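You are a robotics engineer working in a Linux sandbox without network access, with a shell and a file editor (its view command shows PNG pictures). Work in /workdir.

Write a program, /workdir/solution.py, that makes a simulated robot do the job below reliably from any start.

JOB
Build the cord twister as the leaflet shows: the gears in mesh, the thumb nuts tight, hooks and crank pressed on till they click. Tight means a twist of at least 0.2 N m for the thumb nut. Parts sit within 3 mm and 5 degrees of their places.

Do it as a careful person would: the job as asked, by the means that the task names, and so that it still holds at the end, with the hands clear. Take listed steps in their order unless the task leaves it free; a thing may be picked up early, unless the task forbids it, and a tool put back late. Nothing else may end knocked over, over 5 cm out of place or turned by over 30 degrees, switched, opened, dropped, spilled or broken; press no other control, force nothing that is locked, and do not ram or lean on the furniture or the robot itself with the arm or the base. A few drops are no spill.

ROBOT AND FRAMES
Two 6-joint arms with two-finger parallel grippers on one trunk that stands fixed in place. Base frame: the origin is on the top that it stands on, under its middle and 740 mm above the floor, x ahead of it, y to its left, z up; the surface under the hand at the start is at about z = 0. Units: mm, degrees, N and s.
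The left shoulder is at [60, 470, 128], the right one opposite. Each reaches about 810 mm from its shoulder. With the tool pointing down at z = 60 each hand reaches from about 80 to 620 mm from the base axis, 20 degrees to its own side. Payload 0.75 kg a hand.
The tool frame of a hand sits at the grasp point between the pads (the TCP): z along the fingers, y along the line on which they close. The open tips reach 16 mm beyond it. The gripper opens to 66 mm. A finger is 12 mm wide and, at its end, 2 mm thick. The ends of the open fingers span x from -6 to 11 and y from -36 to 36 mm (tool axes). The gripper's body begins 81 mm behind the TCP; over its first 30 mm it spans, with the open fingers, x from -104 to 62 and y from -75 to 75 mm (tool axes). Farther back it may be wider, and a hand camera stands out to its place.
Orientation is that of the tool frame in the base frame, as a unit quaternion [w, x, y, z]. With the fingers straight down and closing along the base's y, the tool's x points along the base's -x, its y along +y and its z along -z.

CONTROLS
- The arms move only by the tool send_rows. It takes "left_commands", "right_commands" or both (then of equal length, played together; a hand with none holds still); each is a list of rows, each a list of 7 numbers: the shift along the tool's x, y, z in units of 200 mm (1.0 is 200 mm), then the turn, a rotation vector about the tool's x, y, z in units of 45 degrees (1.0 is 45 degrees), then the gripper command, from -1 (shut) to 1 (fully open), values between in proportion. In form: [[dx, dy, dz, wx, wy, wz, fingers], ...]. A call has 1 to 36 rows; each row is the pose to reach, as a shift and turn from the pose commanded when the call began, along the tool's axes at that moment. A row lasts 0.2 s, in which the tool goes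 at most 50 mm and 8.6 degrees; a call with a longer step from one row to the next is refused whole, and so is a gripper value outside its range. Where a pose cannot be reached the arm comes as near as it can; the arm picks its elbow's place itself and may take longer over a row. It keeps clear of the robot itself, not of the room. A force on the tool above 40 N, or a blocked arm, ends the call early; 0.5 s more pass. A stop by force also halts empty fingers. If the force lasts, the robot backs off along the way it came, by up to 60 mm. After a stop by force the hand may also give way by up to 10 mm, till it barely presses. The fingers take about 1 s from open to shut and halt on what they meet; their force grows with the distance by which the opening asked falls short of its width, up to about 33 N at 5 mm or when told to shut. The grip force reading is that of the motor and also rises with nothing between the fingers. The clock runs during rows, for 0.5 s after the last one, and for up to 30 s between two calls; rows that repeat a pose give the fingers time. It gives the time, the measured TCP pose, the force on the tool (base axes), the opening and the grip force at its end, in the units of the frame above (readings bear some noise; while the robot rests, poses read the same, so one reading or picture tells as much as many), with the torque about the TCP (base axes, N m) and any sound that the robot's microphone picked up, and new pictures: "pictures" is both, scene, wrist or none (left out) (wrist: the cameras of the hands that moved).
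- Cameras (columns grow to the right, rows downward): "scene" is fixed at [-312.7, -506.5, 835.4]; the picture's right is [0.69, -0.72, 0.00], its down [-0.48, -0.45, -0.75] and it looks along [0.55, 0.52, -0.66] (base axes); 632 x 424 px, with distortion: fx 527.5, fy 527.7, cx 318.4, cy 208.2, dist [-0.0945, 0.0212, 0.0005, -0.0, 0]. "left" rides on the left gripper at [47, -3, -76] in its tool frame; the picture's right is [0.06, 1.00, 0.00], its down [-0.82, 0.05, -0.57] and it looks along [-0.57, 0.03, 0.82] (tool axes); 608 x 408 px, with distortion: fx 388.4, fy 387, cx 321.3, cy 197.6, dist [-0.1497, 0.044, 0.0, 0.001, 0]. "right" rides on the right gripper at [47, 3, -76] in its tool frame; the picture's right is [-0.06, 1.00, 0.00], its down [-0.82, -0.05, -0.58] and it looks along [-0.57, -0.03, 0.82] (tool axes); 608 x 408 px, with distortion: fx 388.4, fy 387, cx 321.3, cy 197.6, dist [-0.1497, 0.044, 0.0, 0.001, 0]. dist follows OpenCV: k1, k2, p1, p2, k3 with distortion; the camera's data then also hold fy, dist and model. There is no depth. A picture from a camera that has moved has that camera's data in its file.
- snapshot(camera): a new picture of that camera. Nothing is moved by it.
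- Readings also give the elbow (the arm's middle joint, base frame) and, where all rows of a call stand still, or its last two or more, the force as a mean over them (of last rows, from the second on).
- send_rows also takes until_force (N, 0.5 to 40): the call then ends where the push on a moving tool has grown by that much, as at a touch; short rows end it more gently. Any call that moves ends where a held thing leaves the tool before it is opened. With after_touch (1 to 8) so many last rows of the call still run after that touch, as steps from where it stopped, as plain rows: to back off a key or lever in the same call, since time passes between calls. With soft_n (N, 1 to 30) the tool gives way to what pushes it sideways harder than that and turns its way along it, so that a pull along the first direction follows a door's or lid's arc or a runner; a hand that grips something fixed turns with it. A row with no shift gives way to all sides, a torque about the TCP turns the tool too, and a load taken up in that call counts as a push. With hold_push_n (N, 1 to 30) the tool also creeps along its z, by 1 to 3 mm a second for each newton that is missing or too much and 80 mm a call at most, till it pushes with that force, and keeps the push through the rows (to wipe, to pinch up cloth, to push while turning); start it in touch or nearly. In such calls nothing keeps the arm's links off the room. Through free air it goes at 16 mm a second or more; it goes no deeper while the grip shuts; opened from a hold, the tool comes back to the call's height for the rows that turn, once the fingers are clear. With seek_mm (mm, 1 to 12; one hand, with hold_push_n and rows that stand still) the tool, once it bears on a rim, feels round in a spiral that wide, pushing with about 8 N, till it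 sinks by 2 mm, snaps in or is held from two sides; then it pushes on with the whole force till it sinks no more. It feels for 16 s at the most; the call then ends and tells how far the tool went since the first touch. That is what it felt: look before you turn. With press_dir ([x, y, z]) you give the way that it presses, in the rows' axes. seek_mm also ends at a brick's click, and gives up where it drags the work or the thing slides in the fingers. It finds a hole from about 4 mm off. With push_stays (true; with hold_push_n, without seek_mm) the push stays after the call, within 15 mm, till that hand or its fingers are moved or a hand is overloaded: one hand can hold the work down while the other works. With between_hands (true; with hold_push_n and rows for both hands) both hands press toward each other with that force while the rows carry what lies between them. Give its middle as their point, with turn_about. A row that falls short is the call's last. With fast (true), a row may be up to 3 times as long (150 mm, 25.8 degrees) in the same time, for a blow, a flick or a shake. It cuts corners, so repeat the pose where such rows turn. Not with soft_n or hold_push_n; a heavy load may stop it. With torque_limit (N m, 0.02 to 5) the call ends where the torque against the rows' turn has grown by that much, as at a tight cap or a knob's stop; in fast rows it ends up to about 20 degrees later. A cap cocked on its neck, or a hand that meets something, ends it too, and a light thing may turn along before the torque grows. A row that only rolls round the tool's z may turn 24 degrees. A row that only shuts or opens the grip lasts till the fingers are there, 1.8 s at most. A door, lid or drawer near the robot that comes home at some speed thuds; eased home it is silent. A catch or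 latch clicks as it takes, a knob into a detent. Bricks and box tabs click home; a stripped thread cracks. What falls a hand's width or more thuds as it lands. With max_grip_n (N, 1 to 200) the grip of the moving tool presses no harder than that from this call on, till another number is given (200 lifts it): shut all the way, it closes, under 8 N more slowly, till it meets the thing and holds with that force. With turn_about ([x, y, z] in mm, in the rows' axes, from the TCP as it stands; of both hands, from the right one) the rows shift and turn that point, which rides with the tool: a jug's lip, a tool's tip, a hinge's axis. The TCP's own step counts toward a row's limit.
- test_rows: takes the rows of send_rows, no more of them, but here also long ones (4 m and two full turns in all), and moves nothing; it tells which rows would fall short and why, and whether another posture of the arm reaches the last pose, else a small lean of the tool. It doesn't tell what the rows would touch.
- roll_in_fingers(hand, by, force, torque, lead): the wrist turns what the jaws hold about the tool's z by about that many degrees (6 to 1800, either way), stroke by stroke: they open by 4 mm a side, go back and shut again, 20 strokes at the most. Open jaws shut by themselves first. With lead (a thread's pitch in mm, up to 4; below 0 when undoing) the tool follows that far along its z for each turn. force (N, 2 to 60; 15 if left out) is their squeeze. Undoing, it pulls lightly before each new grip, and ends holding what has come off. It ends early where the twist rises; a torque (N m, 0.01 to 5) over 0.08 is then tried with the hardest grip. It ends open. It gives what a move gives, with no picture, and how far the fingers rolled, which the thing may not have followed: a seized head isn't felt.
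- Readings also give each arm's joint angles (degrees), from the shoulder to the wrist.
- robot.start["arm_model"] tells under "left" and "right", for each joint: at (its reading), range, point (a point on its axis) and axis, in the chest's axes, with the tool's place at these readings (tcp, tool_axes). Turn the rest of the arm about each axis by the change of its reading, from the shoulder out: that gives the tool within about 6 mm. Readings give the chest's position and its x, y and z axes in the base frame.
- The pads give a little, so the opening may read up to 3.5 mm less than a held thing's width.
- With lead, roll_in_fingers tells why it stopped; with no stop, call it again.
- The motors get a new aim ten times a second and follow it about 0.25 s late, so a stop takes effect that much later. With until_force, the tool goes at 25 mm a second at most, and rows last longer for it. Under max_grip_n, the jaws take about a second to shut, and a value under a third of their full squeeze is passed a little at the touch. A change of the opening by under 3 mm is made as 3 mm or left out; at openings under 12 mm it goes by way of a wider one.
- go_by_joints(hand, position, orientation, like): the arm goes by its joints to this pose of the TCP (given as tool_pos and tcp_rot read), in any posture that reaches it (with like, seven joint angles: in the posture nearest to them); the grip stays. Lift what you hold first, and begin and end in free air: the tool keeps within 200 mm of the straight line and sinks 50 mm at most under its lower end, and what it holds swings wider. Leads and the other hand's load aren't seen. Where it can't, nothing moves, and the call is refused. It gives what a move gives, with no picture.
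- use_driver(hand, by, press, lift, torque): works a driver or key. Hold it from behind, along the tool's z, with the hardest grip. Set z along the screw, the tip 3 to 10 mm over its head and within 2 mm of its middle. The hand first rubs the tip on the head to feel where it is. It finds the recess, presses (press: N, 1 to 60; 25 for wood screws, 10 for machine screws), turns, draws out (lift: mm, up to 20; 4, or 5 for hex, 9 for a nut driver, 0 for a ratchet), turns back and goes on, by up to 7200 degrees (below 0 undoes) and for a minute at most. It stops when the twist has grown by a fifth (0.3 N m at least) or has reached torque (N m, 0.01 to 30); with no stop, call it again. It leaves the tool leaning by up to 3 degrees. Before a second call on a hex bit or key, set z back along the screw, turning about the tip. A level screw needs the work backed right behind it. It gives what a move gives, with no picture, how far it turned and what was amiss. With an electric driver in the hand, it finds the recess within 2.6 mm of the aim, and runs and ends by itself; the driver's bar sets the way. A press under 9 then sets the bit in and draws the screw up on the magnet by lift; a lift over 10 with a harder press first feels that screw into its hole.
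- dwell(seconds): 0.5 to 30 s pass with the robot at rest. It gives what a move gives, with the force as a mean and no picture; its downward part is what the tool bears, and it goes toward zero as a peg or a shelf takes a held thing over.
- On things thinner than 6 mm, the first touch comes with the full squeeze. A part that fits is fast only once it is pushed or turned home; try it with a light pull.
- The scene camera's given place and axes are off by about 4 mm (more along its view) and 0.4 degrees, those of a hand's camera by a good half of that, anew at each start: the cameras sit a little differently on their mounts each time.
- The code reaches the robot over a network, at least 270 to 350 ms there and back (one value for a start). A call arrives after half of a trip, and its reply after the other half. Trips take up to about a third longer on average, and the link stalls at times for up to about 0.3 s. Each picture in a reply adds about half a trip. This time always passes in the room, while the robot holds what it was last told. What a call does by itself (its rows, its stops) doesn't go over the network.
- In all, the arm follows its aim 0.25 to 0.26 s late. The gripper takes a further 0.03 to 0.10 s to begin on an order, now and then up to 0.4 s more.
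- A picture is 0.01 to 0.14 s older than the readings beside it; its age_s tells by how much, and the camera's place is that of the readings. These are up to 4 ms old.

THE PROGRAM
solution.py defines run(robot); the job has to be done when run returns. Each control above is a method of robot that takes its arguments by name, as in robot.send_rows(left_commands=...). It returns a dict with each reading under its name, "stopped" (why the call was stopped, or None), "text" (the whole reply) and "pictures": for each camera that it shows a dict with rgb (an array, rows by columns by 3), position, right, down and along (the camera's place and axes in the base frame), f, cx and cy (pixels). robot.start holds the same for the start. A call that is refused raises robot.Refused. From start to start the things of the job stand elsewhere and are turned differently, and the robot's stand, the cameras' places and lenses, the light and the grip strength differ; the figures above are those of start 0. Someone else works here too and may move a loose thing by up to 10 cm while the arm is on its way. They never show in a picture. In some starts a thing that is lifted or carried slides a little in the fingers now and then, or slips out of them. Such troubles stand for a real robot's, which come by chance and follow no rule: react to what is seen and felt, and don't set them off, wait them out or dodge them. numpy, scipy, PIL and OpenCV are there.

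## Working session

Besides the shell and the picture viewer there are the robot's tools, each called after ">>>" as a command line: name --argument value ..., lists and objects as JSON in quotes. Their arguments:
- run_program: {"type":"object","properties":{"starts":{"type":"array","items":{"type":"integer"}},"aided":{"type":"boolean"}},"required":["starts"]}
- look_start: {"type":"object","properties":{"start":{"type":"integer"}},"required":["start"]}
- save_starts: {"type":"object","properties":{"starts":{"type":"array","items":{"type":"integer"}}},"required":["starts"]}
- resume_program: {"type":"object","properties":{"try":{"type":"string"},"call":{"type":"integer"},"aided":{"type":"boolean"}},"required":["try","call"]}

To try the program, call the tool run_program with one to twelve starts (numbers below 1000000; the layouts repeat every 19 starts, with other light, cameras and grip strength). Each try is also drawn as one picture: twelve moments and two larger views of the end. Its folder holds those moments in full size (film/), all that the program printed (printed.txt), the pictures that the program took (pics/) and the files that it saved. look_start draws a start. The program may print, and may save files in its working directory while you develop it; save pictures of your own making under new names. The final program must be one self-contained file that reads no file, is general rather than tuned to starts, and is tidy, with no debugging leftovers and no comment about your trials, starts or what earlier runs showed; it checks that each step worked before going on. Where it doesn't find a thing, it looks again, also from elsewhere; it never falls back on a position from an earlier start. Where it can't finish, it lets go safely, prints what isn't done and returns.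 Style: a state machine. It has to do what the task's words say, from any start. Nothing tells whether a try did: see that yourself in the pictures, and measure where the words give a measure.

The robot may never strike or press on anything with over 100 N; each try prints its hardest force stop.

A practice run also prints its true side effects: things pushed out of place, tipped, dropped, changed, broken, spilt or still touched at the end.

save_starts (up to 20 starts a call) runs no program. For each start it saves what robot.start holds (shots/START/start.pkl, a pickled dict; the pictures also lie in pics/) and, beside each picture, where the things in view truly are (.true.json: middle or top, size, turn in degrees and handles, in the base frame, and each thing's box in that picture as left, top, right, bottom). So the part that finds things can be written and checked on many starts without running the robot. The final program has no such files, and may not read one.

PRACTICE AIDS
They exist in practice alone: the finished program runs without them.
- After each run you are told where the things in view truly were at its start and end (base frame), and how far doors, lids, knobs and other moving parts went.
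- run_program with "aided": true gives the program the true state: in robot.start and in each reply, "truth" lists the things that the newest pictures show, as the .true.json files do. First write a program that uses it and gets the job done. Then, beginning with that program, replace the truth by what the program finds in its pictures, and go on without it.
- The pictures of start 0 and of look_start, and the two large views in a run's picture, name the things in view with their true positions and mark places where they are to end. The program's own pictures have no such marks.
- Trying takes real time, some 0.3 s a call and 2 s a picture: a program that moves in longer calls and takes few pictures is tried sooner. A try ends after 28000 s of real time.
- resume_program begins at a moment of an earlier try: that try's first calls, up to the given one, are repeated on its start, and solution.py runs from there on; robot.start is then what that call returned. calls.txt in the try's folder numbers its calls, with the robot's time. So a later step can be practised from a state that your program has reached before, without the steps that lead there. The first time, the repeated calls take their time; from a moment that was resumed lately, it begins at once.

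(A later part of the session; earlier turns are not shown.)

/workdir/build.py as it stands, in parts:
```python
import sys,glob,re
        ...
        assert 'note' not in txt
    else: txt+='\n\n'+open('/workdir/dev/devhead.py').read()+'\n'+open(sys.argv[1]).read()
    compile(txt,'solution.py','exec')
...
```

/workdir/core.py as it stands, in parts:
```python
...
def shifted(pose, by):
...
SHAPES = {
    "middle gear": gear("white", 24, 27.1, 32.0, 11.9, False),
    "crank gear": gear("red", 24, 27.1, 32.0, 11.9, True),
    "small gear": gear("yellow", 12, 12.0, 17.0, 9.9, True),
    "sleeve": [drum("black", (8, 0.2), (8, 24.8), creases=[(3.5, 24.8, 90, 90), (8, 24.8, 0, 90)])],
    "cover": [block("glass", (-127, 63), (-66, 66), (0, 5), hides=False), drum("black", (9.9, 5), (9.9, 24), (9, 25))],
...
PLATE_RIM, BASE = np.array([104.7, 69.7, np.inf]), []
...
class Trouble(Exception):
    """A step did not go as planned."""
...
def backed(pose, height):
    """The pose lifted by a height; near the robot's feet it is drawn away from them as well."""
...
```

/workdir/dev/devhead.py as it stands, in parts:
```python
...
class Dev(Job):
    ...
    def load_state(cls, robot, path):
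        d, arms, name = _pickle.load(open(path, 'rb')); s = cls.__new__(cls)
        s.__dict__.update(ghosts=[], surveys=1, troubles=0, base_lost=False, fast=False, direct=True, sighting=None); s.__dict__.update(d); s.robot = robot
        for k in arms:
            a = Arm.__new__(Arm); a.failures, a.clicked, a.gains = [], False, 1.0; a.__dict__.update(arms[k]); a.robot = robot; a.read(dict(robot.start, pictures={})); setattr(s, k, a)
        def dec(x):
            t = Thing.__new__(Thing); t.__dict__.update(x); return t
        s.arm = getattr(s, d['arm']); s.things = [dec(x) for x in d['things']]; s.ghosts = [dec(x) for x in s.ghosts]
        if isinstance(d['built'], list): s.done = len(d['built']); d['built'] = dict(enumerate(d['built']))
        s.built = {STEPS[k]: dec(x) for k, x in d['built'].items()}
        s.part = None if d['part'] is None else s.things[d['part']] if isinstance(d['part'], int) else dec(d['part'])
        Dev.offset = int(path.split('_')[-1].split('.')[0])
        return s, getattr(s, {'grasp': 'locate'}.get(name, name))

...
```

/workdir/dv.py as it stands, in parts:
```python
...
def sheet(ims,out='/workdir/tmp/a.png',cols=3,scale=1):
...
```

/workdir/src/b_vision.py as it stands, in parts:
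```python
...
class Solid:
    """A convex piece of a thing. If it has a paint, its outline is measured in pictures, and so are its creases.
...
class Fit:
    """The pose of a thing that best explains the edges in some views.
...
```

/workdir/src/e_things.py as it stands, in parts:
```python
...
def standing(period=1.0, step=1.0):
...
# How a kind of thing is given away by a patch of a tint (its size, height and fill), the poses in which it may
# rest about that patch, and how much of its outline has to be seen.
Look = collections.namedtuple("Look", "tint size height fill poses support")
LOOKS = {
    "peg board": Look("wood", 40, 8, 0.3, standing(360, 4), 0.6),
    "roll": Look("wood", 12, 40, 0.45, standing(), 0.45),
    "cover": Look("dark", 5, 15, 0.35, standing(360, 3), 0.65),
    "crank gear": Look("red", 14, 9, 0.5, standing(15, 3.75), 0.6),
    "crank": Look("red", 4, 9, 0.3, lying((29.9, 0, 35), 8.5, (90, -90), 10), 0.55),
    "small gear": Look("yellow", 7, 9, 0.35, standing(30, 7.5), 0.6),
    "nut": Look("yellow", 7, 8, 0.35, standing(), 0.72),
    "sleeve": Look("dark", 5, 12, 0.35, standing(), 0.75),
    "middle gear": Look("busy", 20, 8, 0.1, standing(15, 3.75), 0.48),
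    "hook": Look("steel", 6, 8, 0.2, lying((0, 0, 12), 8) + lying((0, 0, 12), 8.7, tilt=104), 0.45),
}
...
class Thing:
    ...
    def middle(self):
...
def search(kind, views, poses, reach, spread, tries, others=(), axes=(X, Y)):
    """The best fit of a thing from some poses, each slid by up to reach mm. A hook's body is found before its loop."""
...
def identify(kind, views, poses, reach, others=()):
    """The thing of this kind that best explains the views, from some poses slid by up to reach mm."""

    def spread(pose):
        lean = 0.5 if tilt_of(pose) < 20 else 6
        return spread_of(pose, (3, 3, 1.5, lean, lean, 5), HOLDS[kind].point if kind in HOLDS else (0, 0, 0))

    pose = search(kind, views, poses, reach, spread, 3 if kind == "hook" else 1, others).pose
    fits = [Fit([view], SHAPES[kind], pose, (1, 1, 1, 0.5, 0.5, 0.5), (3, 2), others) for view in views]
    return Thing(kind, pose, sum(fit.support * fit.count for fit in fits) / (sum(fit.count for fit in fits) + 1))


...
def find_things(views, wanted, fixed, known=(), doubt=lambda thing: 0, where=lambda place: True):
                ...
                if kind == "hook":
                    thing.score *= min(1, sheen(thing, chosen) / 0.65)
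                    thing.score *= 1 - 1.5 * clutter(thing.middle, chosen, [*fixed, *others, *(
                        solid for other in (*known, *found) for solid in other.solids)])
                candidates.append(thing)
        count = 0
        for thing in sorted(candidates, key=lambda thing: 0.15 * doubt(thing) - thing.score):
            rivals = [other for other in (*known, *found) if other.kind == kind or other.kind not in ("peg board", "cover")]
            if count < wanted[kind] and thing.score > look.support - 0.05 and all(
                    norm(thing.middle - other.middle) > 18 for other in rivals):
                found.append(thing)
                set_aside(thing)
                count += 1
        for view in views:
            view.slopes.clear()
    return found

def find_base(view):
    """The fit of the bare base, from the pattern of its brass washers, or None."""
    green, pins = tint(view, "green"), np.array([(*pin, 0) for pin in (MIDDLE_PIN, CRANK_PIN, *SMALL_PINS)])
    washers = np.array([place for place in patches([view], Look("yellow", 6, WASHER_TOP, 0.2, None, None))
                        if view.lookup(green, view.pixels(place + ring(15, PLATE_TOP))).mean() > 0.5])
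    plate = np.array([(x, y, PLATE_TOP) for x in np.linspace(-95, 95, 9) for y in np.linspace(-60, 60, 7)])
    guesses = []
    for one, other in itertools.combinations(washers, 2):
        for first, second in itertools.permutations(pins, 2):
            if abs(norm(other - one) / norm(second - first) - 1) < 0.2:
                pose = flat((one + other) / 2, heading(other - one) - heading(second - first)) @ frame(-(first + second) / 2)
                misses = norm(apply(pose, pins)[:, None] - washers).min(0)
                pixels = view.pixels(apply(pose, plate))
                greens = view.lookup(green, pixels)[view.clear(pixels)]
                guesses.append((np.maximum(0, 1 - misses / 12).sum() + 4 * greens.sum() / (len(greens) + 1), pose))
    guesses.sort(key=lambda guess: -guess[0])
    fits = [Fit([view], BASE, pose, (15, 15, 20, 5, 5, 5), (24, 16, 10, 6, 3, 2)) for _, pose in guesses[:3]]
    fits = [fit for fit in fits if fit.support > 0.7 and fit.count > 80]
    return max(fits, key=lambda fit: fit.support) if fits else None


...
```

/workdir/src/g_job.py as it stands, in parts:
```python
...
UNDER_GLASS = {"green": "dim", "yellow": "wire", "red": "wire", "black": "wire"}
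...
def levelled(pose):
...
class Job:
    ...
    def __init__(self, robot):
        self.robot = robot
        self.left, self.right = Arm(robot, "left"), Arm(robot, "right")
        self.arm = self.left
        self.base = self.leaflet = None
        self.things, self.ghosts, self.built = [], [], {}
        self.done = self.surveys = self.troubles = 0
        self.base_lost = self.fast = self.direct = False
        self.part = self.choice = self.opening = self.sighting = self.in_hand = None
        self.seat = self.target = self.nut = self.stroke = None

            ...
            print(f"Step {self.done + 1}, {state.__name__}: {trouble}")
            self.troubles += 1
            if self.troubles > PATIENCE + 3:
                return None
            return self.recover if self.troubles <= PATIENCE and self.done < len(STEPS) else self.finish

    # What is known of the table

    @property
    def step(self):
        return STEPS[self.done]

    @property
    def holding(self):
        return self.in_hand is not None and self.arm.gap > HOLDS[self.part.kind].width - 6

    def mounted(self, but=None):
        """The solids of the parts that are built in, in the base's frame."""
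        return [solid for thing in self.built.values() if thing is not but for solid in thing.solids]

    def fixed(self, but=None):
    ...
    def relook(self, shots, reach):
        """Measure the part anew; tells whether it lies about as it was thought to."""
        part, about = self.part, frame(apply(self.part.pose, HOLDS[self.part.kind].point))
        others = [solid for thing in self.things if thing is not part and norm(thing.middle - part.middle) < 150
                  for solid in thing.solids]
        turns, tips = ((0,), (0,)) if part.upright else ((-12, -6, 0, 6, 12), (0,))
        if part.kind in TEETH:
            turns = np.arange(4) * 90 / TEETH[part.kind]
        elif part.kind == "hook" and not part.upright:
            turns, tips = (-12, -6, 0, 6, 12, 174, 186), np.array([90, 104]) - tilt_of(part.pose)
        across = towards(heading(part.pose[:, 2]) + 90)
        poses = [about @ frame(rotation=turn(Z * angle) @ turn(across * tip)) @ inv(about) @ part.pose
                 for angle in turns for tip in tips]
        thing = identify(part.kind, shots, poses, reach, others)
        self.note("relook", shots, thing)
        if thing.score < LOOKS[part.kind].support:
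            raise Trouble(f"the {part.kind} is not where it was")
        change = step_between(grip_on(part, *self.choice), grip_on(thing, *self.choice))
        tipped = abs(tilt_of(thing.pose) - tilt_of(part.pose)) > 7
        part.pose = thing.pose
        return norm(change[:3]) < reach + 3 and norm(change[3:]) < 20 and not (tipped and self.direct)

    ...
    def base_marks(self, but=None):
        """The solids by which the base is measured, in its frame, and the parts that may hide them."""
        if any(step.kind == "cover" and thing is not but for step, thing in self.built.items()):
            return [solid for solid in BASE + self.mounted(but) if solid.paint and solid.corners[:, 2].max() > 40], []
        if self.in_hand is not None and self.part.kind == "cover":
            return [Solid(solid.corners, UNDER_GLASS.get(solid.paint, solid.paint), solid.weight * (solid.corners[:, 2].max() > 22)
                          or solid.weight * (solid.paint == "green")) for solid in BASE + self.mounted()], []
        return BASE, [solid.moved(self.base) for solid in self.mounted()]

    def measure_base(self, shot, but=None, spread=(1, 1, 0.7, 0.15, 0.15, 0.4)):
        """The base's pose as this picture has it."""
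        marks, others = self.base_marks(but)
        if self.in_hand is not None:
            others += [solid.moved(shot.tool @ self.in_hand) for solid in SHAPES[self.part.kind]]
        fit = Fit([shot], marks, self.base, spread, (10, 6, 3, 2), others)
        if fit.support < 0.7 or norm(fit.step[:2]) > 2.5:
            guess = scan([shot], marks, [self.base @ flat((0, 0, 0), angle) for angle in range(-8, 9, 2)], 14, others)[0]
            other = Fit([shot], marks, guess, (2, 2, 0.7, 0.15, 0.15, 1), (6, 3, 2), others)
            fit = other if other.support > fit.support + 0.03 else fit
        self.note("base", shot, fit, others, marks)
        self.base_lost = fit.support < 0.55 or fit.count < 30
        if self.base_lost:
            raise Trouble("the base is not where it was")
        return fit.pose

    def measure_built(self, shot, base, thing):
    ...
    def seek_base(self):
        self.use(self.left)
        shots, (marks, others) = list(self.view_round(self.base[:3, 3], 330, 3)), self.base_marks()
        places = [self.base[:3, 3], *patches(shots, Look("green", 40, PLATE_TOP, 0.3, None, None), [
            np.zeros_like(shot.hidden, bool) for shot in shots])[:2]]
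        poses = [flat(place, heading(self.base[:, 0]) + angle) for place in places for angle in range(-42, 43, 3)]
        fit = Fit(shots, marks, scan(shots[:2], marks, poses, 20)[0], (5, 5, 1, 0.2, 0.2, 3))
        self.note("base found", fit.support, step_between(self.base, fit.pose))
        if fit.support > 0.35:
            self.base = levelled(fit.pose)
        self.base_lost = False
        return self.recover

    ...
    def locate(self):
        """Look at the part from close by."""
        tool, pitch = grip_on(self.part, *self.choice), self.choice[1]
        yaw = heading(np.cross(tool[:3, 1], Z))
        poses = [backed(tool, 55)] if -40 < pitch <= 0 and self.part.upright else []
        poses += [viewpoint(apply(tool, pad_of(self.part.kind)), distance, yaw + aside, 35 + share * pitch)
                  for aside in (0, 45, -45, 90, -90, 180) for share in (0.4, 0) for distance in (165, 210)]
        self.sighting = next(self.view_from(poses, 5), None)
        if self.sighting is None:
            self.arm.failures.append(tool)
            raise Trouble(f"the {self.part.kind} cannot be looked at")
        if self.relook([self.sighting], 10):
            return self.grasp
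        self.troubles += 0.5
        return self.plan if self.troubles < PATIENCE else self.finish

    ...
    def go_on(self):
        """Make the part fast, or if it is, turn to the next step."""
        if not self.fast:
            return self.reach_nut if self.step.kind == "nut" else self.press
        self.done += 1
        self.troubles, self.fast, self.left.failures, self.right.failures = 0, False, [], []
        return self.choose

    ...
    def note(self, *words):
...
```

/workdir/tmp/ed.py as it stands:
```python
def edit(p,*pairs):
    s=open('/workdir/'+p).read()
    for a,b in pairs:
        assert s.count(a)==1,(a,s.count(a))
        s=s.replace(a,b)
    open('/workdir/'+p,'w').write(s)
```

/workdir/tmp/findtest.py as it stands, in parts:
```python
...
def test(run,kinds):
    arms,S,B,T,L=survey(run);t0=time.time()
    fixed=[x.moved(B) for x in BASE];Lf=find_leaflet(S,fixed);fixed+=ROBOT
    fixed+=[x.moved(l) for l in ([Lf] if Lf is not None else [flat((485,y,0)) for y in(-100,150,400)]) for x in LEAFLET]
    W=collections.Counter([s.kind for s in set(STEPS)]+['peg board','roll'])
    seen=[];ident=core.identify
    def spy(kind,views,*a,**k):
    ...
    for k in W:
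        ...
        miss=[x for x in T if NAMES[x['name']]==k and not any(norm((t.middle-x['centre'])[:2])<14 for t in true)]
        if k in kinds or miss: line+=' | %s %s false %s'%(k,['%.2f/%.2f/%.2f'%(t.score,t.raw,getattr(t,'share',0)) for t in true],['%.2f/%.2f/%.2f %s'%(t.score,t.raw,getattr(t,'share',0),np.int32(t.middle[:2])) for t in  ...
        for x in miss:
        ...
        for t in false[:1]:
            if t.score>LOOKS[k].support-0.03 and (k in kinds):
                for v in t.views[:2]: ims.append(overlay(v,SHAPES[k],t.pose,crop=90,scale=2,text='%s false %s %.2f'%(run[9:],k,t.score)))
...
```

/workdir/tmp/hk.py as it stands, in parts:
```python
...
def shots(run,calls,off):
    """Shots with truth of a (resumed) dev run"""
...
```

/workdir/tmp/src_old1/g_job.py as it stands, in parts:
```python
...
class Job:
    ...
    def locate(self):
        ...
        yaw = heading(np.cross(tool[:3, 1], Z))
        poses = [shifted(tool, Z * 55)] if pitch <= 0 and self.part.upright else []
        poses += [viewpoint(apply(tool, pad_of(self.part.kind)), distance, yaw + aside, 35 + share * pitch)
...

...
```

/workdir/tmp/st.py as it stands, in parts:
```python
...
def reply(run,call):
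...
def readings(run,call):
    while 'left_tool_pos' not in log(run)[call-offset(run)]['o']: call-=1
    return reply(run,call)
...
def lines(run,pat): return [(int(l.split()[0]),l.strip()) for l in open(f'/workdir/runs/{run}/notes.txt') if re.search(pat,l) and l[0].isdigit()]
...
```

View /workdir/tmp/a.png

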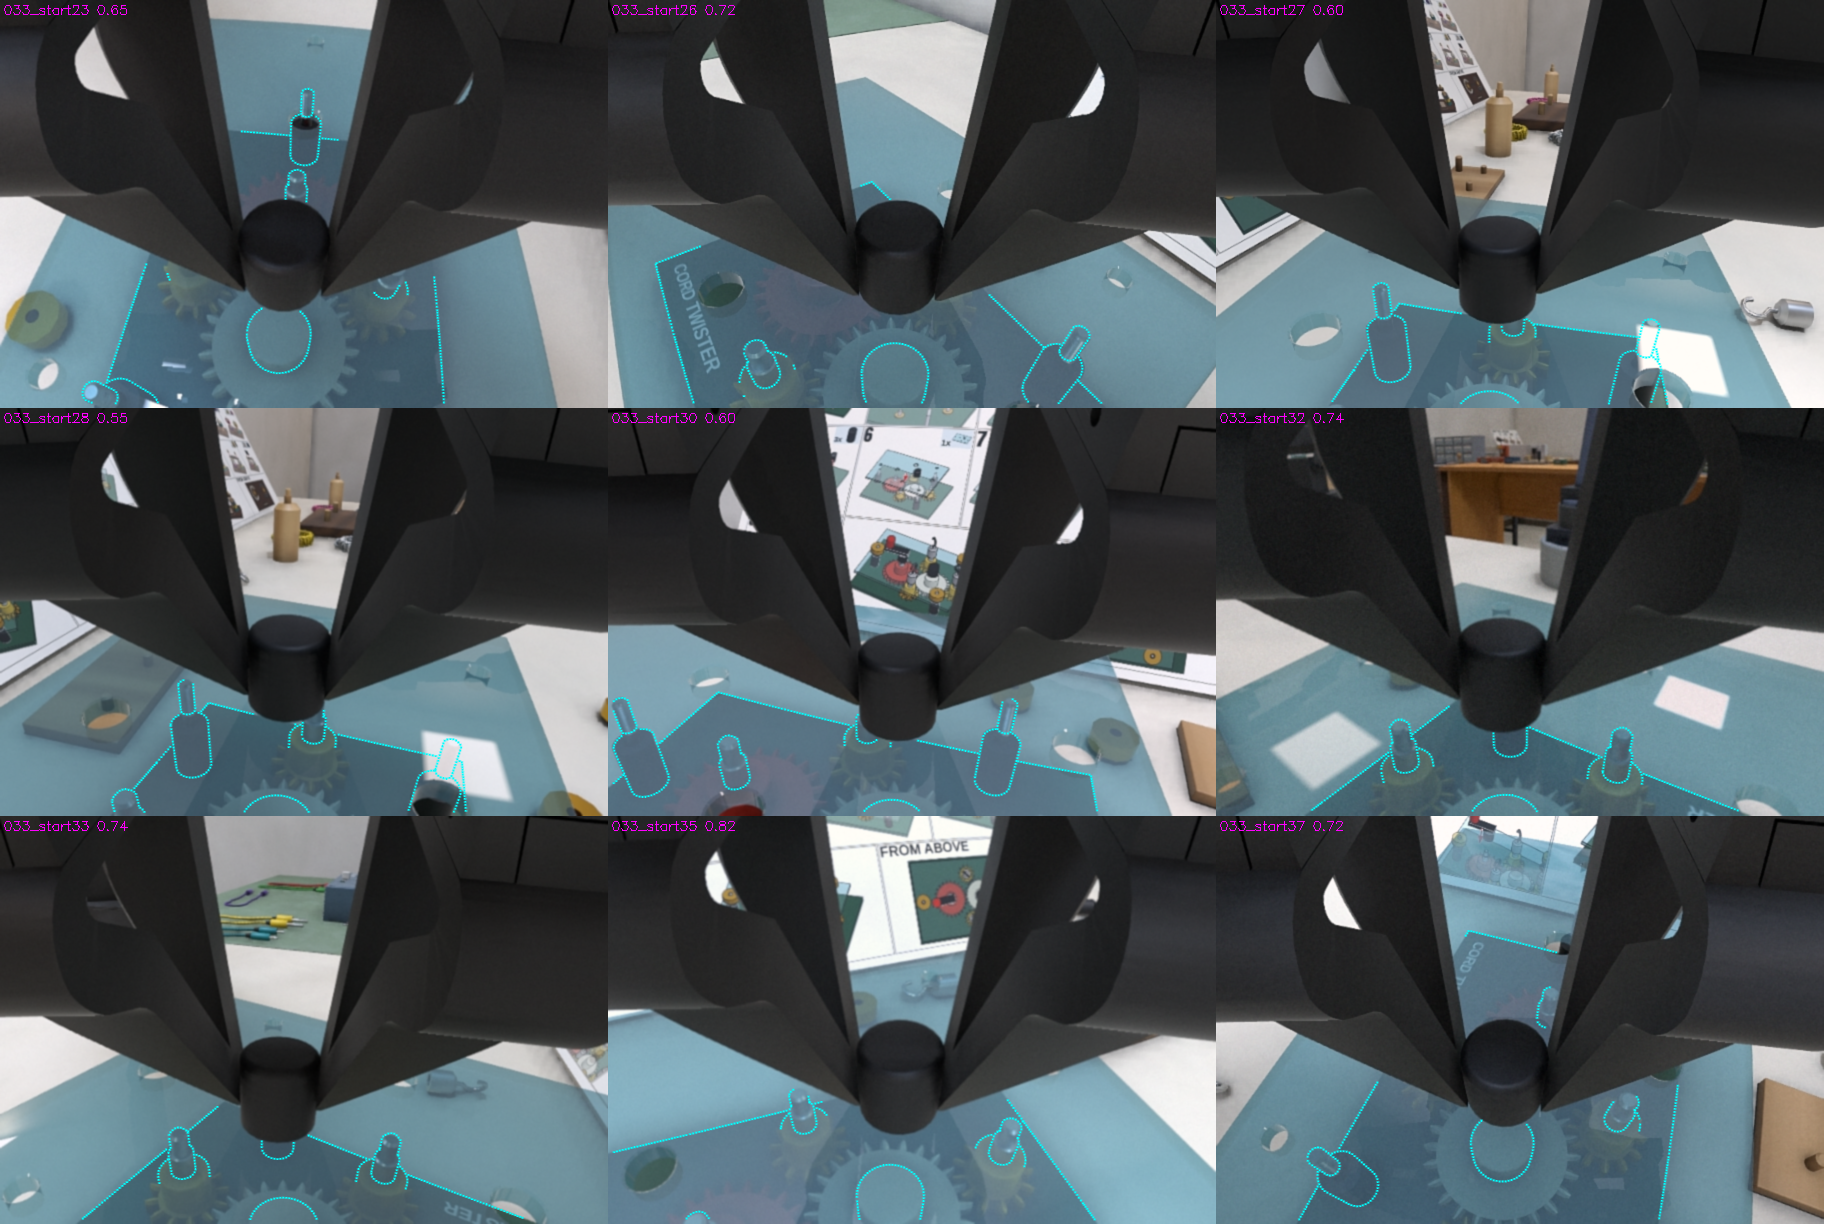

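```bash
cd /workdir; for s in 26 27 30 32 35 37; do echo "== $s"; grep -v "the base is not" runs/033_start$s/notes.txt | grep -B4 -A5 "TROUBLE" | cut -c1-170 | grep -v -E "cpu|RECOVER"; done; echo == 34; grep -A40 "CHOOSE 7" runs/033_start34/notes.txt | cut -c1-200 | grep -v -E "cpu|RECOVER" | head -40
```

```text
== 26
187 PLAN 7 left sleeve t=496
187  choice left [180, -15] 30 True
187 LOCATE 7 left sleeve t=496
188  relook sleeve 0.75 [469.21 185.85  11.89] moved [ 0.18 -0.7  -0.54] tilt 0.2 n043
188  TROUBLE Trouble the sleeve is not where it was 
189 SEEK 7 left sleeve t=506
192  found [(array([469.19, 186.29,  11.63]), np.float64(0.9416869311827294))]
192 PLAN 7 left sleeve t=524
192  choice left [180, -15] 30 True
192 LOCATE 7 left sleeve t=524
193  relook sleeve 0.74 [469.15 185.94  11.3 ] moved [-0.04 -0.35 -0.33] tilt 0.1 n044
193  TROUBLE Trouble the sleeve is not where it was 
194 SEEK 7 left sleeve t=532
197  found [(array([469.21, 186.02,  11.24]), np.float64(0.9353783136015207))]
197 PLAN 7 left sleeve t=550
197  choice left [180, -15] 30 True
== 27
113 PLAN 4 left small gear t=348
113  choice left [0, 0] 34 True
113 LOCATE 4 left small gear t=348
114  relook small gear 0.00 [422.51 428.26  21.25] moved [4.29 2.14 0.  ] tilt 0.1 n025
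114  TROUBLE Trouble the small gear is not where it was 
115 SEEK 4 left small gear t=354
118  found [(array([398.66, 501.79,  20.32]), np.float64(0.8754848692889605))]
118 PLAN 4 left small gear t=366
118  choice left [15, 0] 34 True
--
162 LOCATE 6 left sleeve t=467
163  relook sleeve 0.89 [134.64 365.51  13.04] moved [0.95 0.66 0.64] tilt 0.4 n042
163 GRASP 6 left sleeve t=470
165  relook sleeve 0.90 [135.06 365.18  14.03] moved [ 0.42 -0.33  0.99] tilt 0.2 n043
167  TROUBLE OutOfReach the left arm fell short 
168 SEEK 6 left sleeve t=478
173  found [(array([133.96, 365.87,  13.75]), np.float64(0.9598648838845882))]
173 PLAN 6 left sleeve t=511
173  choice left [300, -15] 30 True
== 30
83 PLAN 2 left small gear t=278
83  choice left [300, 0] 34 True
83 LOCATE 2 left small gear t=278
84  relook small gear 0.00 [187.11 314.07  20.56] moved [ 8.57 -1.43  0.  ] tilt 0.2 n013
84  TROUBLE Trouble the small gear is not where it was 
85 SEEK 2 left small gear t=283
88  found [(array([172.45, 370.27,  20.95]), np.float64(0.8636892169213353))]
88 PLAN 2 left small gear t=296
88  choice left [315, 0] 34 True
88 LOCATE 2 left small gear t=296
89  relook small gear 0.00 [171.74 370.27  20.95] moved [-0.71  0.    0.  ] tilt 0.0 n014
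89  TROUBLE Trouble the small gear is not where it was 
90 SEEK 2 left small gear t=303
94  found [(array([171.6 , 370.12,  21.21]), np.float64(0.8498570583421307))]
94 PLAN 2 left small gear t=324
94  choice left [315, 0] 34 True
== 32
107 PLAN 3 left small gear t=324
107  choice left [300, 0] 34 True
107 LOCATE 3 left small gear t=324
108  relook small gear 0.00 [160.6  294.38  20.33] moved [ 5.71 -3.57  0.  ] tilt 0.2 n019
108  TROUBLE Trouble the small gear is not where it was 
109 SEEK 3 left small gear t=329
112  found [(array([ 82.95, 328.51,  21.49]), np.float64(0.8558066888391872))]
112 PLAN 3 left small gear t=342
112  choice left [270, 0] 34 True
== 35
42  relook middle gear 0.73 [168.01 317.79  10.35] moved [0.26 0.42 0.02] tilt 0.2 n001
42 GRASP 0 left middle gear t=207
44  relook middle gear 0.74 [168.03 317.77  10.29] moved [ 0.02 -0.02 -0.06] tilt 0.1 n002
47  gripped 0.0 [ 0.04 -0.68  0.73  0.02  0.1  -0.3 ]
47  TROUBLE Trouble the middle gear is not in the fingers 
49 SEEK 0 left middle gear t=217
52  found [(array([201.88, 389.17,   9.91]), np.float64(0.5903521236587781))]
52 PLAN 0 left middle gear t=230
52  choice left [330, 0] 38 True
== 37
122 PLAN 4 left small gear t=341
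122  choice left [15, 0] 34 True
122 LOCATE 4 left small gear t=341
123  relook small gear 0.04 [472.49 619.02  21.02] moved [ 9.43 -9.79  0.11] tilt 0.1 n025
123  TROUBLE Trouble the small gear is not where it was 
124 SEEK 4 left small gear t=349
127  found [(array([516.7 , 618.6 ,  21.63]), np.float64(0.8798395844424314))]
127 PLAN 4 left small gear t=361
127  choice left [15, 0] 34 True
--
224  base 0.95 n149 [ 0.24 -0.08 -0.1  -0.   -0.06  0.05] n052
224  built sleeve 0.81 n30 [-0.22  0.2  -1.09  0.4  -0.19 -0.14] 
224 GO_ON 7 left sleeve t=545
224 CHOOSE 8 left sleeve t=545
224  TROUBLE Trouble no cover is to be seen 
224 SURVEY 8 left  t=545
260  things [('peg board', [387.0, -1.0, 11.0], 0.94), ('roll', [404.0, -208.0, 45.0], 0.72), ('cover', [269.0, -15.0, 12.0], 0.98), ('crank', [429.0, -29.0, 11.0], 0.88)
260 CHOOSE 8 right  t=700
== 34
190 CHOOSE 7 left sleeve t=478
190  TROUBLE Trouble no sleeve is to be seen 
190 SURVEY 7 left  t=478
227  things [('peg board', [381.0, -103.0, 12.0], 0.91), ('roll', [400.0, -310.0, 48.0], 0.66), ('cover', [196.0, -137.0, 12.0], 1.0), ('crank', [523.0, -167.0, 7.0], 0.91), ('nut', [226.0, 514.0, 6.0
227 CHOOSE 7 right  t=637
227 PLAN 7 right sleeve t=637
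228  choice left [330, -30] 30 True
228 LOCATE 7 left sleeve t=661
229  relook sleeve 0.62 [181.36 432.19  12.03] moved [-0.84  0.1  -0.28] tilt 0.3 n043
229  TROUBLE Trouble the sleeve is not where it was 
230 SEEK 7 left sleeve t=666
235  found [(array([181.  , 432.61,  14.34]), np.float64(0.8009816157868105))]
235 PLAN 7 left sleeve t=700
235  choice left [330, -30] 30 True
235 LOCATE 7 left sleeve t=700
237  relook sleeve 0.62 [181.93 432.19  13.62] moved [ 0.93 -0.42 -0.72] tilt 0.3 n044
237  TROUBLE Trouble the sleeve is not where it was 
238 SEEK 7 left sleeve t=713
243  found [(array([180.86, 432.71,  13.75]), np.float64(0.8071143250688705))]
243 PLAN 7 left sleeve t=747
243  choice left [330, -30] 30 True
243 LOCATE 7 left sleeve t=747
245  relook sleeve 0.63 [182.   432.1   13.31] moved [ 1.14 -0.61 -0.45] tilt 0.3 n045
245  TROUBLE Trouble the sleeve is not where it was 
246 SEEK 7 left sleeve t=760
251  found [(array([180.47, 432.79,  13.75]), np.float64(0.8135722581715613))]
251 SURVEY 7 left sleeve t=794
287  things [('peg board', [382.0, -103.0, 11.0], 0.97), ('roll', [400.0, -310.0, 46.0], 0.73), ('cover', [196.0, -136.0, 12.0], 1.0), ('crank', [522.0, -167.0, 9.0], 0.91), ('nut', [225.0, 514.0, 7.0
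287 CHOOSE 7 right  t=944
287  TROUBLE Trouble no sleeve is to be seen 
```

```bash
cd /workdir; python3 - <<'E'
from dv import *
ims=[cv2.imread(f'runs/033_start{s}/{n}.jpg')[...,::-1] for s,n in((26,'n043'),(30,'n013'),(30,'n014'),(34,'n043'),(35,'n002'),(27,'n043'))]
sheet(ims,cols=3)
E
cat > tmp/x1.py <<'E'
from st import *
for r,calls,name in (('033_start35',(42,44,45,46,47,48,49,52),'middle'),('033_start30',(80,84,88,89,94,95),'small'),('033_start34',(30,229,243),'spacer'),('033_start27',(160,163,165),'spacer')):
    for c in calls:
        o=reply(r,c);print(r,c,o.get('time'),np.array(o.get('left_tool_pos',[])),[t['centre'] for t in (o.get('truth') or []) if name in t['name']])
print({k:v for k,v in reply('033_start27',167).items() if 'reach' in k or k=='stopped'})
print(lines('033_start27','choice')[6])
print([l[:900] for _,l in lines('033_start37','things')])
E
PYTHONPATH=$PYTHONPATH:.:tmp python3 tmp/x1.py
```

```text
033_start35 42 207.2 [177.6 315.4  83.5] [[170.0, 318.0, 11.0]]
033_start35 44 209.9 [176.7 316.3  38.3] [[204.0, 390.0, 11.0]]
033_start35 45 211.4 [176.4 315.1  29.8] [[204.0, 390.0, 11.0]]
033_start35 46 212.6 [176.4 314.7  26.4] [[204.0, 390.0, 11.0]]
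033_start35 47 214.3 [176.2 314.9  25.6] [[204.0, 390.0, 11.0]]
033_start35 48 215.8 [175.9 315.8  25.5] [[204.0, 390.0, 11.0]]
033_start35 49 217.4 [176.7 316.8  70.4] [[204.0, 390.0, 11.0]]
033_start35 52 230.4 [207.2 409.2 193.2] [[204.0, 390.0, 11.0]]
033_start30 80 272.5 [326.2 180.4  40.6] [[185.0, 314.0, 21.0], [103.0, 126.0, 21.0], [448.0, 264.0, 21.0]]
033_start30 84 281.1 [181.2 304.2  83.4] [[178.0, 369.0, 21.0], [103.0, 126.0, 21.0], [448.0, 264.0, 21.0]]
033_start30 88 295.9 [206.2 394.5 189.2] [[178.0, 369.0, 21.0], [103.0, 126.0, 21.0], [448.0, 264.0, 21.0]]
033_start30 89 300.9 [203.9 334.9  84.3] [[178.0, 369.0, 21.0], [103.0, 126.0, 21.0], [448.0, 264.0, 21.0]]
033_start30 94 323.6 [144.1 291.5 200.4] [[178.0, 369.0, 21.0], [103.0, 126.0, 21.0], [448.0, 264.0, 21.0]]
033_start30 95 330.9 [202.7 335.5  84. ] [[178.0, 369.0, 21.0], [103.0, 126.0, 21.0], [448.0, 264.0, 21.0]]
033_start34 30 130.8 [259.9 450.7 200.3] [[93.0, 167.0, 13.0], [386.0, 240.0, 13.0]]
033_start34 229 664.3 [214.1 416.6  87.6] [[332.0, 90.0, 24.0], [272.0, 233.0, 24.0], [171.0, 432.0, 13.0]]
033_start34 243 746.9 [215.5 397.1 199.3] [[332.0, 90.0, 24.0], [272.0, 233.0, 24.0], [171.0, 432.0, 13.0]]
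033_start27 160 462.8 [287.6 234.6  38.7] [[127.0, 365.0, 13.0], [462.0, 341.0, 13.0], [286.0, 230.0, 24.0]]
033_start27 163 470.0 [155.9 330.1  86.2] [[127.0, 365.0, 13.0], [286.0, 230.0, 24.0]]
033_start27 165 473.3 [137.3 356.7  43.8] [[127.0, 365.0, 13.0], [286.0, 230.0, 24.0]]
{'stopped': None, 'left hand out of reach, approached as far as the arm can': "row 1 (row 1: the arm would meet the robot's body; short by 3.0 mm and 0.0 degrees)"}
(141, '141  choice left [330, 0] 30 True')
["38  things [('peg board', [387.0, -1.0, 12.0], 0.94), ('roll', [404.0, -208.0, 47.0], 0.75), ('crank gear', [308.0, 609.0, 22.0], 0.93), ('crank', [429.0, -29.0, 12.0], 0.79), ('small gear', [463.0, 629.0, 21.0], 0.95), ('small gear', [437.0, 333.0, 22.0], 0.92), ('small gear', [143.0, 67.0, 21.0], 0.92), ('nut', [215.0, 397.0, 7.0], 0.91), ('nut', [518.0, 519.0, 7.0], 0.88), ('nut', [59.0, 150.0, 7.0], 0.88), ('sleeve', [316.0, 471.0, 13.0], 0.96), ('sleeve', [135.0, 208.0, 12.0], 0.95), ('sleeve', [451.0, 461.0, 13.0], 0.94), ('middle gear', [366.0, 376.0, 11.0], 0.66), ('hook', [492.0, -109.0, 8.0], 0.68), ('hook', [452.0, 40.0, 7.0], 0.6), ('hook', [51.0, -31.0, 7.0], 0.43)] [-0.1  -0.18 -0.01 -0.94 -2.29  2.89  0.    0.07  0.13  0.08  0.    0.14 -0.12  0.26 -0.05 -0.    0.  ] [ 0.82  0.01  0.16 -2.72 -0.89 -0.16  0.01 -0.01  0.28 -0.02  0.   -0.03 -0.    0.14  0.02 -0.01 -0.  ] leaf", "260  things [('peg board', [387.0, -1.0, 11.0], 0.94), ('roll', [404.0, -208.0, 45.0], 0.72), ('cover', [269.0, -15.0, 12.0], 0.98), ('crank', [429.0, -29.0, 11.0], 0.88), ('nut', [518.0, 520.0, 7.0], 0.9), ('nut', [60.0, 150.0, 6.0], 0.88), ('nut', [215.0, 397.0, 7.0], 0.8), ('hook', [310.0, 376.0, 9.0], 0.66), ('hook', [491.0, -108.0, 8.0], 0.65), ('hook', [453.0, 40.0, 5.0], 0.64)] [-0.1  -0.18 -0.01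 -0.94 -2.29  2.89  0.    0.07  0.13  0.08  0.    0.14 -0.12  0.26 -0.05 -0.    0.  ] [ 0.82  0.01  0.16 -2.72 -0.89 -0.16  0.01 -0.01  0.28 -0.02  0.   -0.03 -0.    0.14  0.02 -0.01 -0.  ] leaflet [510. 148.]"]
```

View /workdir/tmp/a.png

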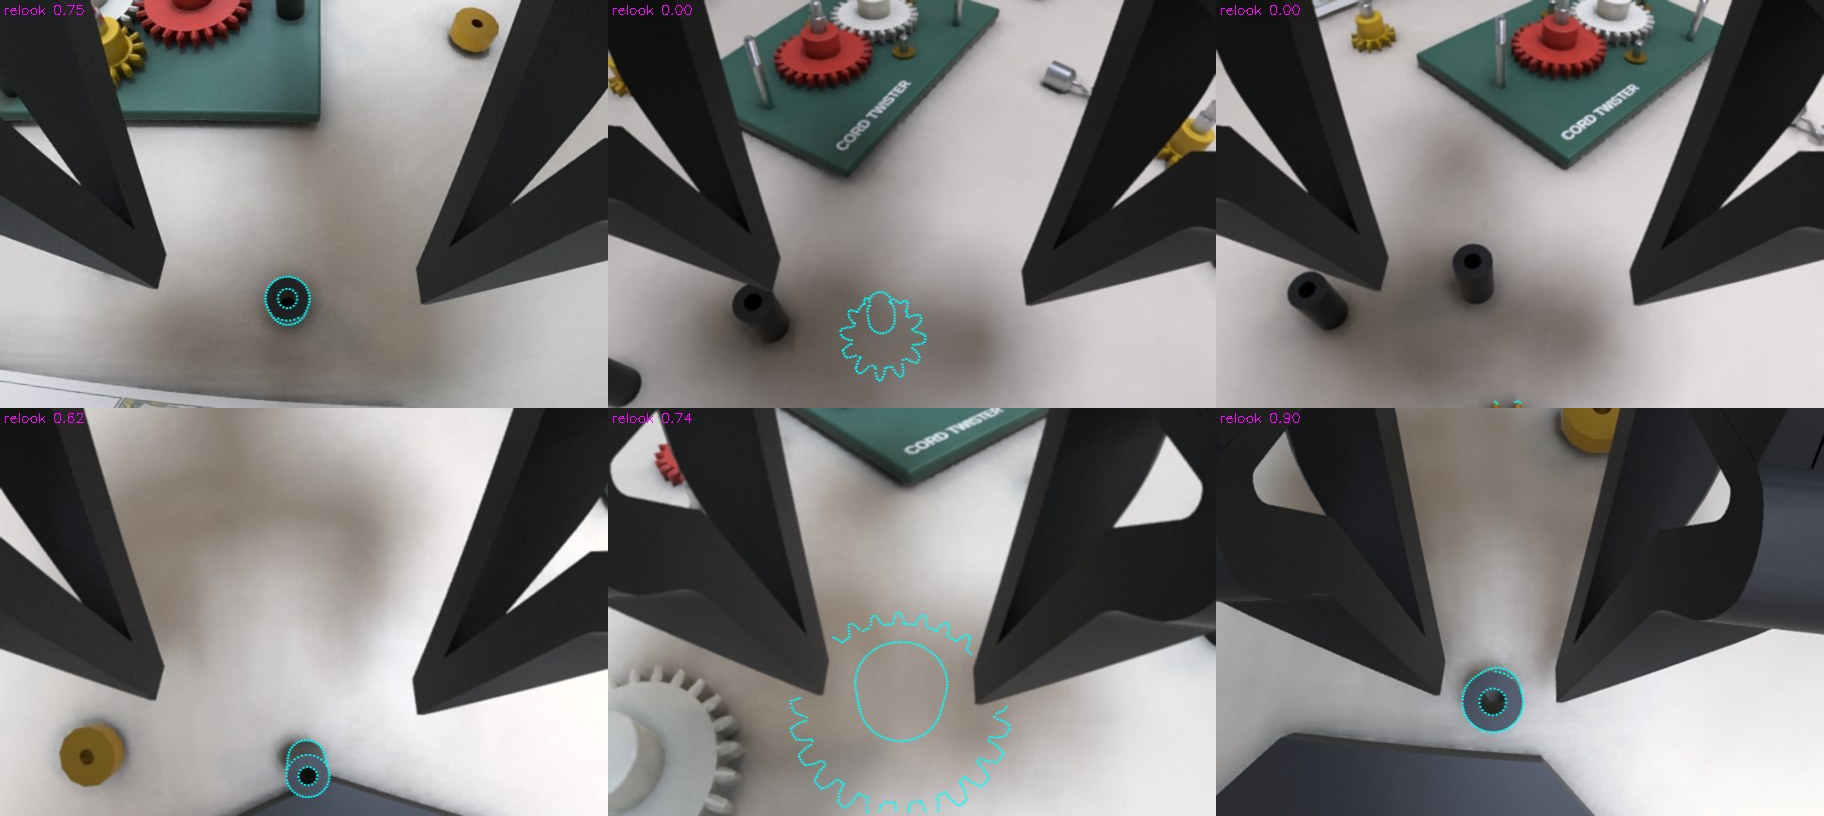

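```bash
cd /workdir; PYTHONPATH=$PYTHONPATH:tmp python3 - <<'E'
from ed import edit
edit('src/g_job.py',('''        self.note("relook", shots, thing)
        if thing.score < LOOKS[part.kind].support:
''','''        thing.score = support_of(thing, shots[-1:], others)
        self.note("relook", shots, thing)
        if thing.score < LOOKS[part.kind].near:
'''),('''        poses = [backed(tool, 55)] if''','''        poses = [shifted(tool, Z * 55)] if'''),
('''        self.base_lost = fit.support < 0.55 or fit.count < 30
        if self.base_lost:
            raise Trouble("the base is not where it was")
        return fit.pose
''','''        if fit.support > (0.42 if self.under_glass else 0.55) and fit.count > 15:
            return fit.pose
        if self.base_sure:
            return self.base
        self.base_lost = True
        raise Trouble("the base is not where it was")
'''),('''        if self.in_hand is not None and self.part.kind == "cover":
            return [Solid(solid.corners, UNDER_GLASS.get(solid.paint, solid.paint), solid.weight * (solid.corners[:, 2].max() > 22)
                          or solid.weight * (solid.paint == "green")) for solid in BASE + self.mounted()], []
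''','''        if self.under_glass:
            return [Solid(solid.corners, UNDER_GLASS.get(solid.paint, solid.paint),
                          solid.weight * (solid.paint == "green" or solid.corners[:, 2].max() > 22))
                    for solid in BASE + self.mounted()], []
'''),('''    def mounted(self''','''    @property
    def under_glass(self):
        return self.in_hand is not None and self.part.kind == "cover"

    def mounted(self'''),
('''        self.base_lost = self.fast''','''        self.base_lost = self.base_sure = self.fast'''),
('''        if fit.support > 0.35:
            self.base = levelled(fit.pose)
        self.base_lost = False
''','''        self.base_lost, self.base_sure = False, fit.support > 0.35
        if self.base_sure:
            self.base = levelled(fit.pose)
'''),
('''        self.troubles, self.fast, self.left.failures, self.right.failures = 0, False, [], []
''','''        self.troubles, self.left.failures, self.right.failures = 0, [], []
        self.fast = self.base_sure = False
'''))
edit('dev/devhead.py',("base_lost=False,","base_lost=False, base_sure=False,"))
edit('src/e_things.py',('''    pose = search(kind, views, poses, reach, spread, 3 if kind == "hook" else 1, others).pose
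    fits = [Fit([view], SHAPES[kind], pose, (1, 1, 1, 0.5, 0.5, 0.5), (3, 2), others) for view in views]
    return Thing(kind, pose, sum(fit.support * fit.count for fit in fits) / (sum(fit.count for fit in fits) + 1))
''','''    thing = Thing(kind, search(kind, views, poses, reach, spread, 3 if kind == "hook" else 1, others).pose)
    thing.score = support_of(thing, views, others)
    return thing


def support_of(thing, views, others):
    """How much of a thing's outline is seen; the views that show most of it count most."""
    fits = [Fit([view], SHAPES[thing.kind], thing.pose, (1, 1, 1, 0.5, 0.5, 0.5), (3, 2), others) for view in views]
    return sum(fit.support * fit.count for fit in fits) / (sum(fit.count for fit in fits) + 1)
'''),('''and how much of its outline has to be seen.
Look = collections.namedtuple("Look", "tint size height fill poses support")''','''and how much of its outline has to be seen from far and from near.
Look = collections.namedtuple("Look", "tint size height fill poses far near", defaults=(None, None, None))'''),
('standing(360, 4), 0.6)','standing(360, 4), 0.55)'),('standing(), 0.45)','standing(), 0.4)'),('standing(360, 3), 0.65)','standing(360, 3), 0.6, 0.55)'),
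('"red", 14, 9, 0.5, standing(15, 3.75), 0.6)','"red", 14, 9, 0.5, standing(15, 3.75), 0.55, 0.55)'),('(90, -90), 10), 0.55)','(90, -90), 10), 0.5, 0.5)'),
('standing(30, 7.5), 0.6)','standing(30, 7.5), 0.55, 0.55)'),('standing(), 0.72)','standing(), 0.67, 0.7)'),('standing(), 0.75)','standing(), 0.68, 0.52)'),
('standing(15, 3.75), 0.48)','standing(15, 3.75), 0.43, 0.45)'),('tilt=104), 0.45)','tilt=104), 0.4, 0.43)'),('look.support - 0.05','look.far'),
('0.2, None, None))','0.2))'))
edit('src/g_job.py',('0.3, None, None), [','0.3), ['))
edit('tmp/findtest.py',("LOOKS[k].support-0.03","LOOKS[k].far-0.03"),("['%.2f/%.2f/%.2f'%(t.score,t.raw,getattr(t,'share',0)) for t in true]","['%.2f'%t.score for t in true]"),("['%.2f/%.2f/%.2f %s'%(t.score,t.raw,getattr(t,'share',0),np.int32(t.middle[:2])) for t in false[:3]]","['%.2f %s'%(t.score,np.int32(t.middle[:2])) for t in false[:1]]"))
E
python3 build.py; cat tmp/cmp.py | head -20; PYTHONPATH=$PYTHONPATH:. python3 tmp/findtest.py hook,sleeve '033_*'
```

```text
from dv import *
import re
NAMES={'twister base':'base','middle gear':'middle gear','crank gear':'crank gear','small gear':'small gear','spacer sleeve':'sleeve','cover plate':'cover','thumb nut':'nut','cord hook':'hook','hand crank':'crank','peg board':'peg board','display roll':'roll'}
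def truths(L,n=41):
    T=[]
    for e in L[:n]:
        for t in e['o'].get('truth',[]) or []:
            m=np.array(t['centre'])
            if not any(t['name']==u['name'] and norm(m-np.array(u['centre']))<8 for u in T): T.append(t)
    return T
if __name__=='__main__':
  for run in sys.argv[1:]:
    L=pickle.load(open(f'runs/{run}/log.pkl','rb'));line=[l for l in open(f'runs/{run}/notes.txt') if ' things ' in l][0]
    n=int(line.split()[0]);F=eval(line[line.index('[('):line.index(')]')+2]);T=[t for t in truths(L,n+1) if t['name'] in NAMES and t['name']!='twister base']
    out=[];used=set()
    for t in T:
        m=np.array(t['centre']);c=[(norm((np.array(f[1])-m)[:2]),i) for i,f in enumerate(F) if f[0]==NAMES[t['name']]]
        d,i=min(c) if c else (999,0)
        if d<20: used.add(i)
        else: out.append('MISS %s %s'%(NAMES[t['name']],m))
start23 25s | sleeve [0.97, 0.95, 0.93] false [0.37 [ 300 -410]] | hook [0.61, 0.60] false [0.55 [ 536 -382]] MISS [ 306 -104    8] [0.54/0.60]
start26 26s | sleeve [0.96, 0.94, 0.92] false [0.26 [ 305 -408]] | hook [0.71, 0.65, 0.58] false [0.38 [ 39 -28]]
start27 26s | sleeve [0.95, 0.95, 0.85] false [0.37 [ -31 -339]] | hook [0.64, 0.64, 0.57] false [0.36 [ 518 -397]]
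start28 29s | sleeve [0.95, 0.94, 0.93] false [0.34 [ 294 -412]] | hook [0.67, 0.65] false [0.33 [ 278 -386]] MISS [421 -54  16] [0.44/0.47]
start30 27s | sleeve [0.94, 0.94, 0.93] false [0.32 [ 290 -411]] | hook [0.62, 0.54] false [0.41 [ 491 -213]] MISS [ 524 -213    8] [0.44/0.47]
start32 31s | sleeve [0.95, 0.95, 0.94] false [0.35 [ 299 -413]] | hook [0.66, 0.64, 0.57] false [0.41 [ 28 -40]]
start33 24s | sleeve [0.95, 0.93, 0.85] false [0.40 [415 -75]] | hook [0.67, 0.59, 0.58] false [0.43 [592 426]]
start34 27s | sleeve [0.95, 0.95, 0.70] false [0.32 [ 294 -414]] | hook [0.72, 0.65, 0.58] false [0.34 [ 320 -406]]
start35 27s | sleeve [0.96, 0.94, 0.90] false [0.30 [407 -64]] | hook [0.67, 0.62, 0.57] false [0.41 [ 43 -28]]
start37 24s | sleeve [0.96, 0.95, 0.94] false [0.40 [ 576 -371]] | cover [] false [0.16 [ 540 -353]] MISS [265 -12  13] [] | hook [0.68, 0.60] false [0.43 [ 50 -30]] MISS [303 379   8] [0.40/0.47]
```

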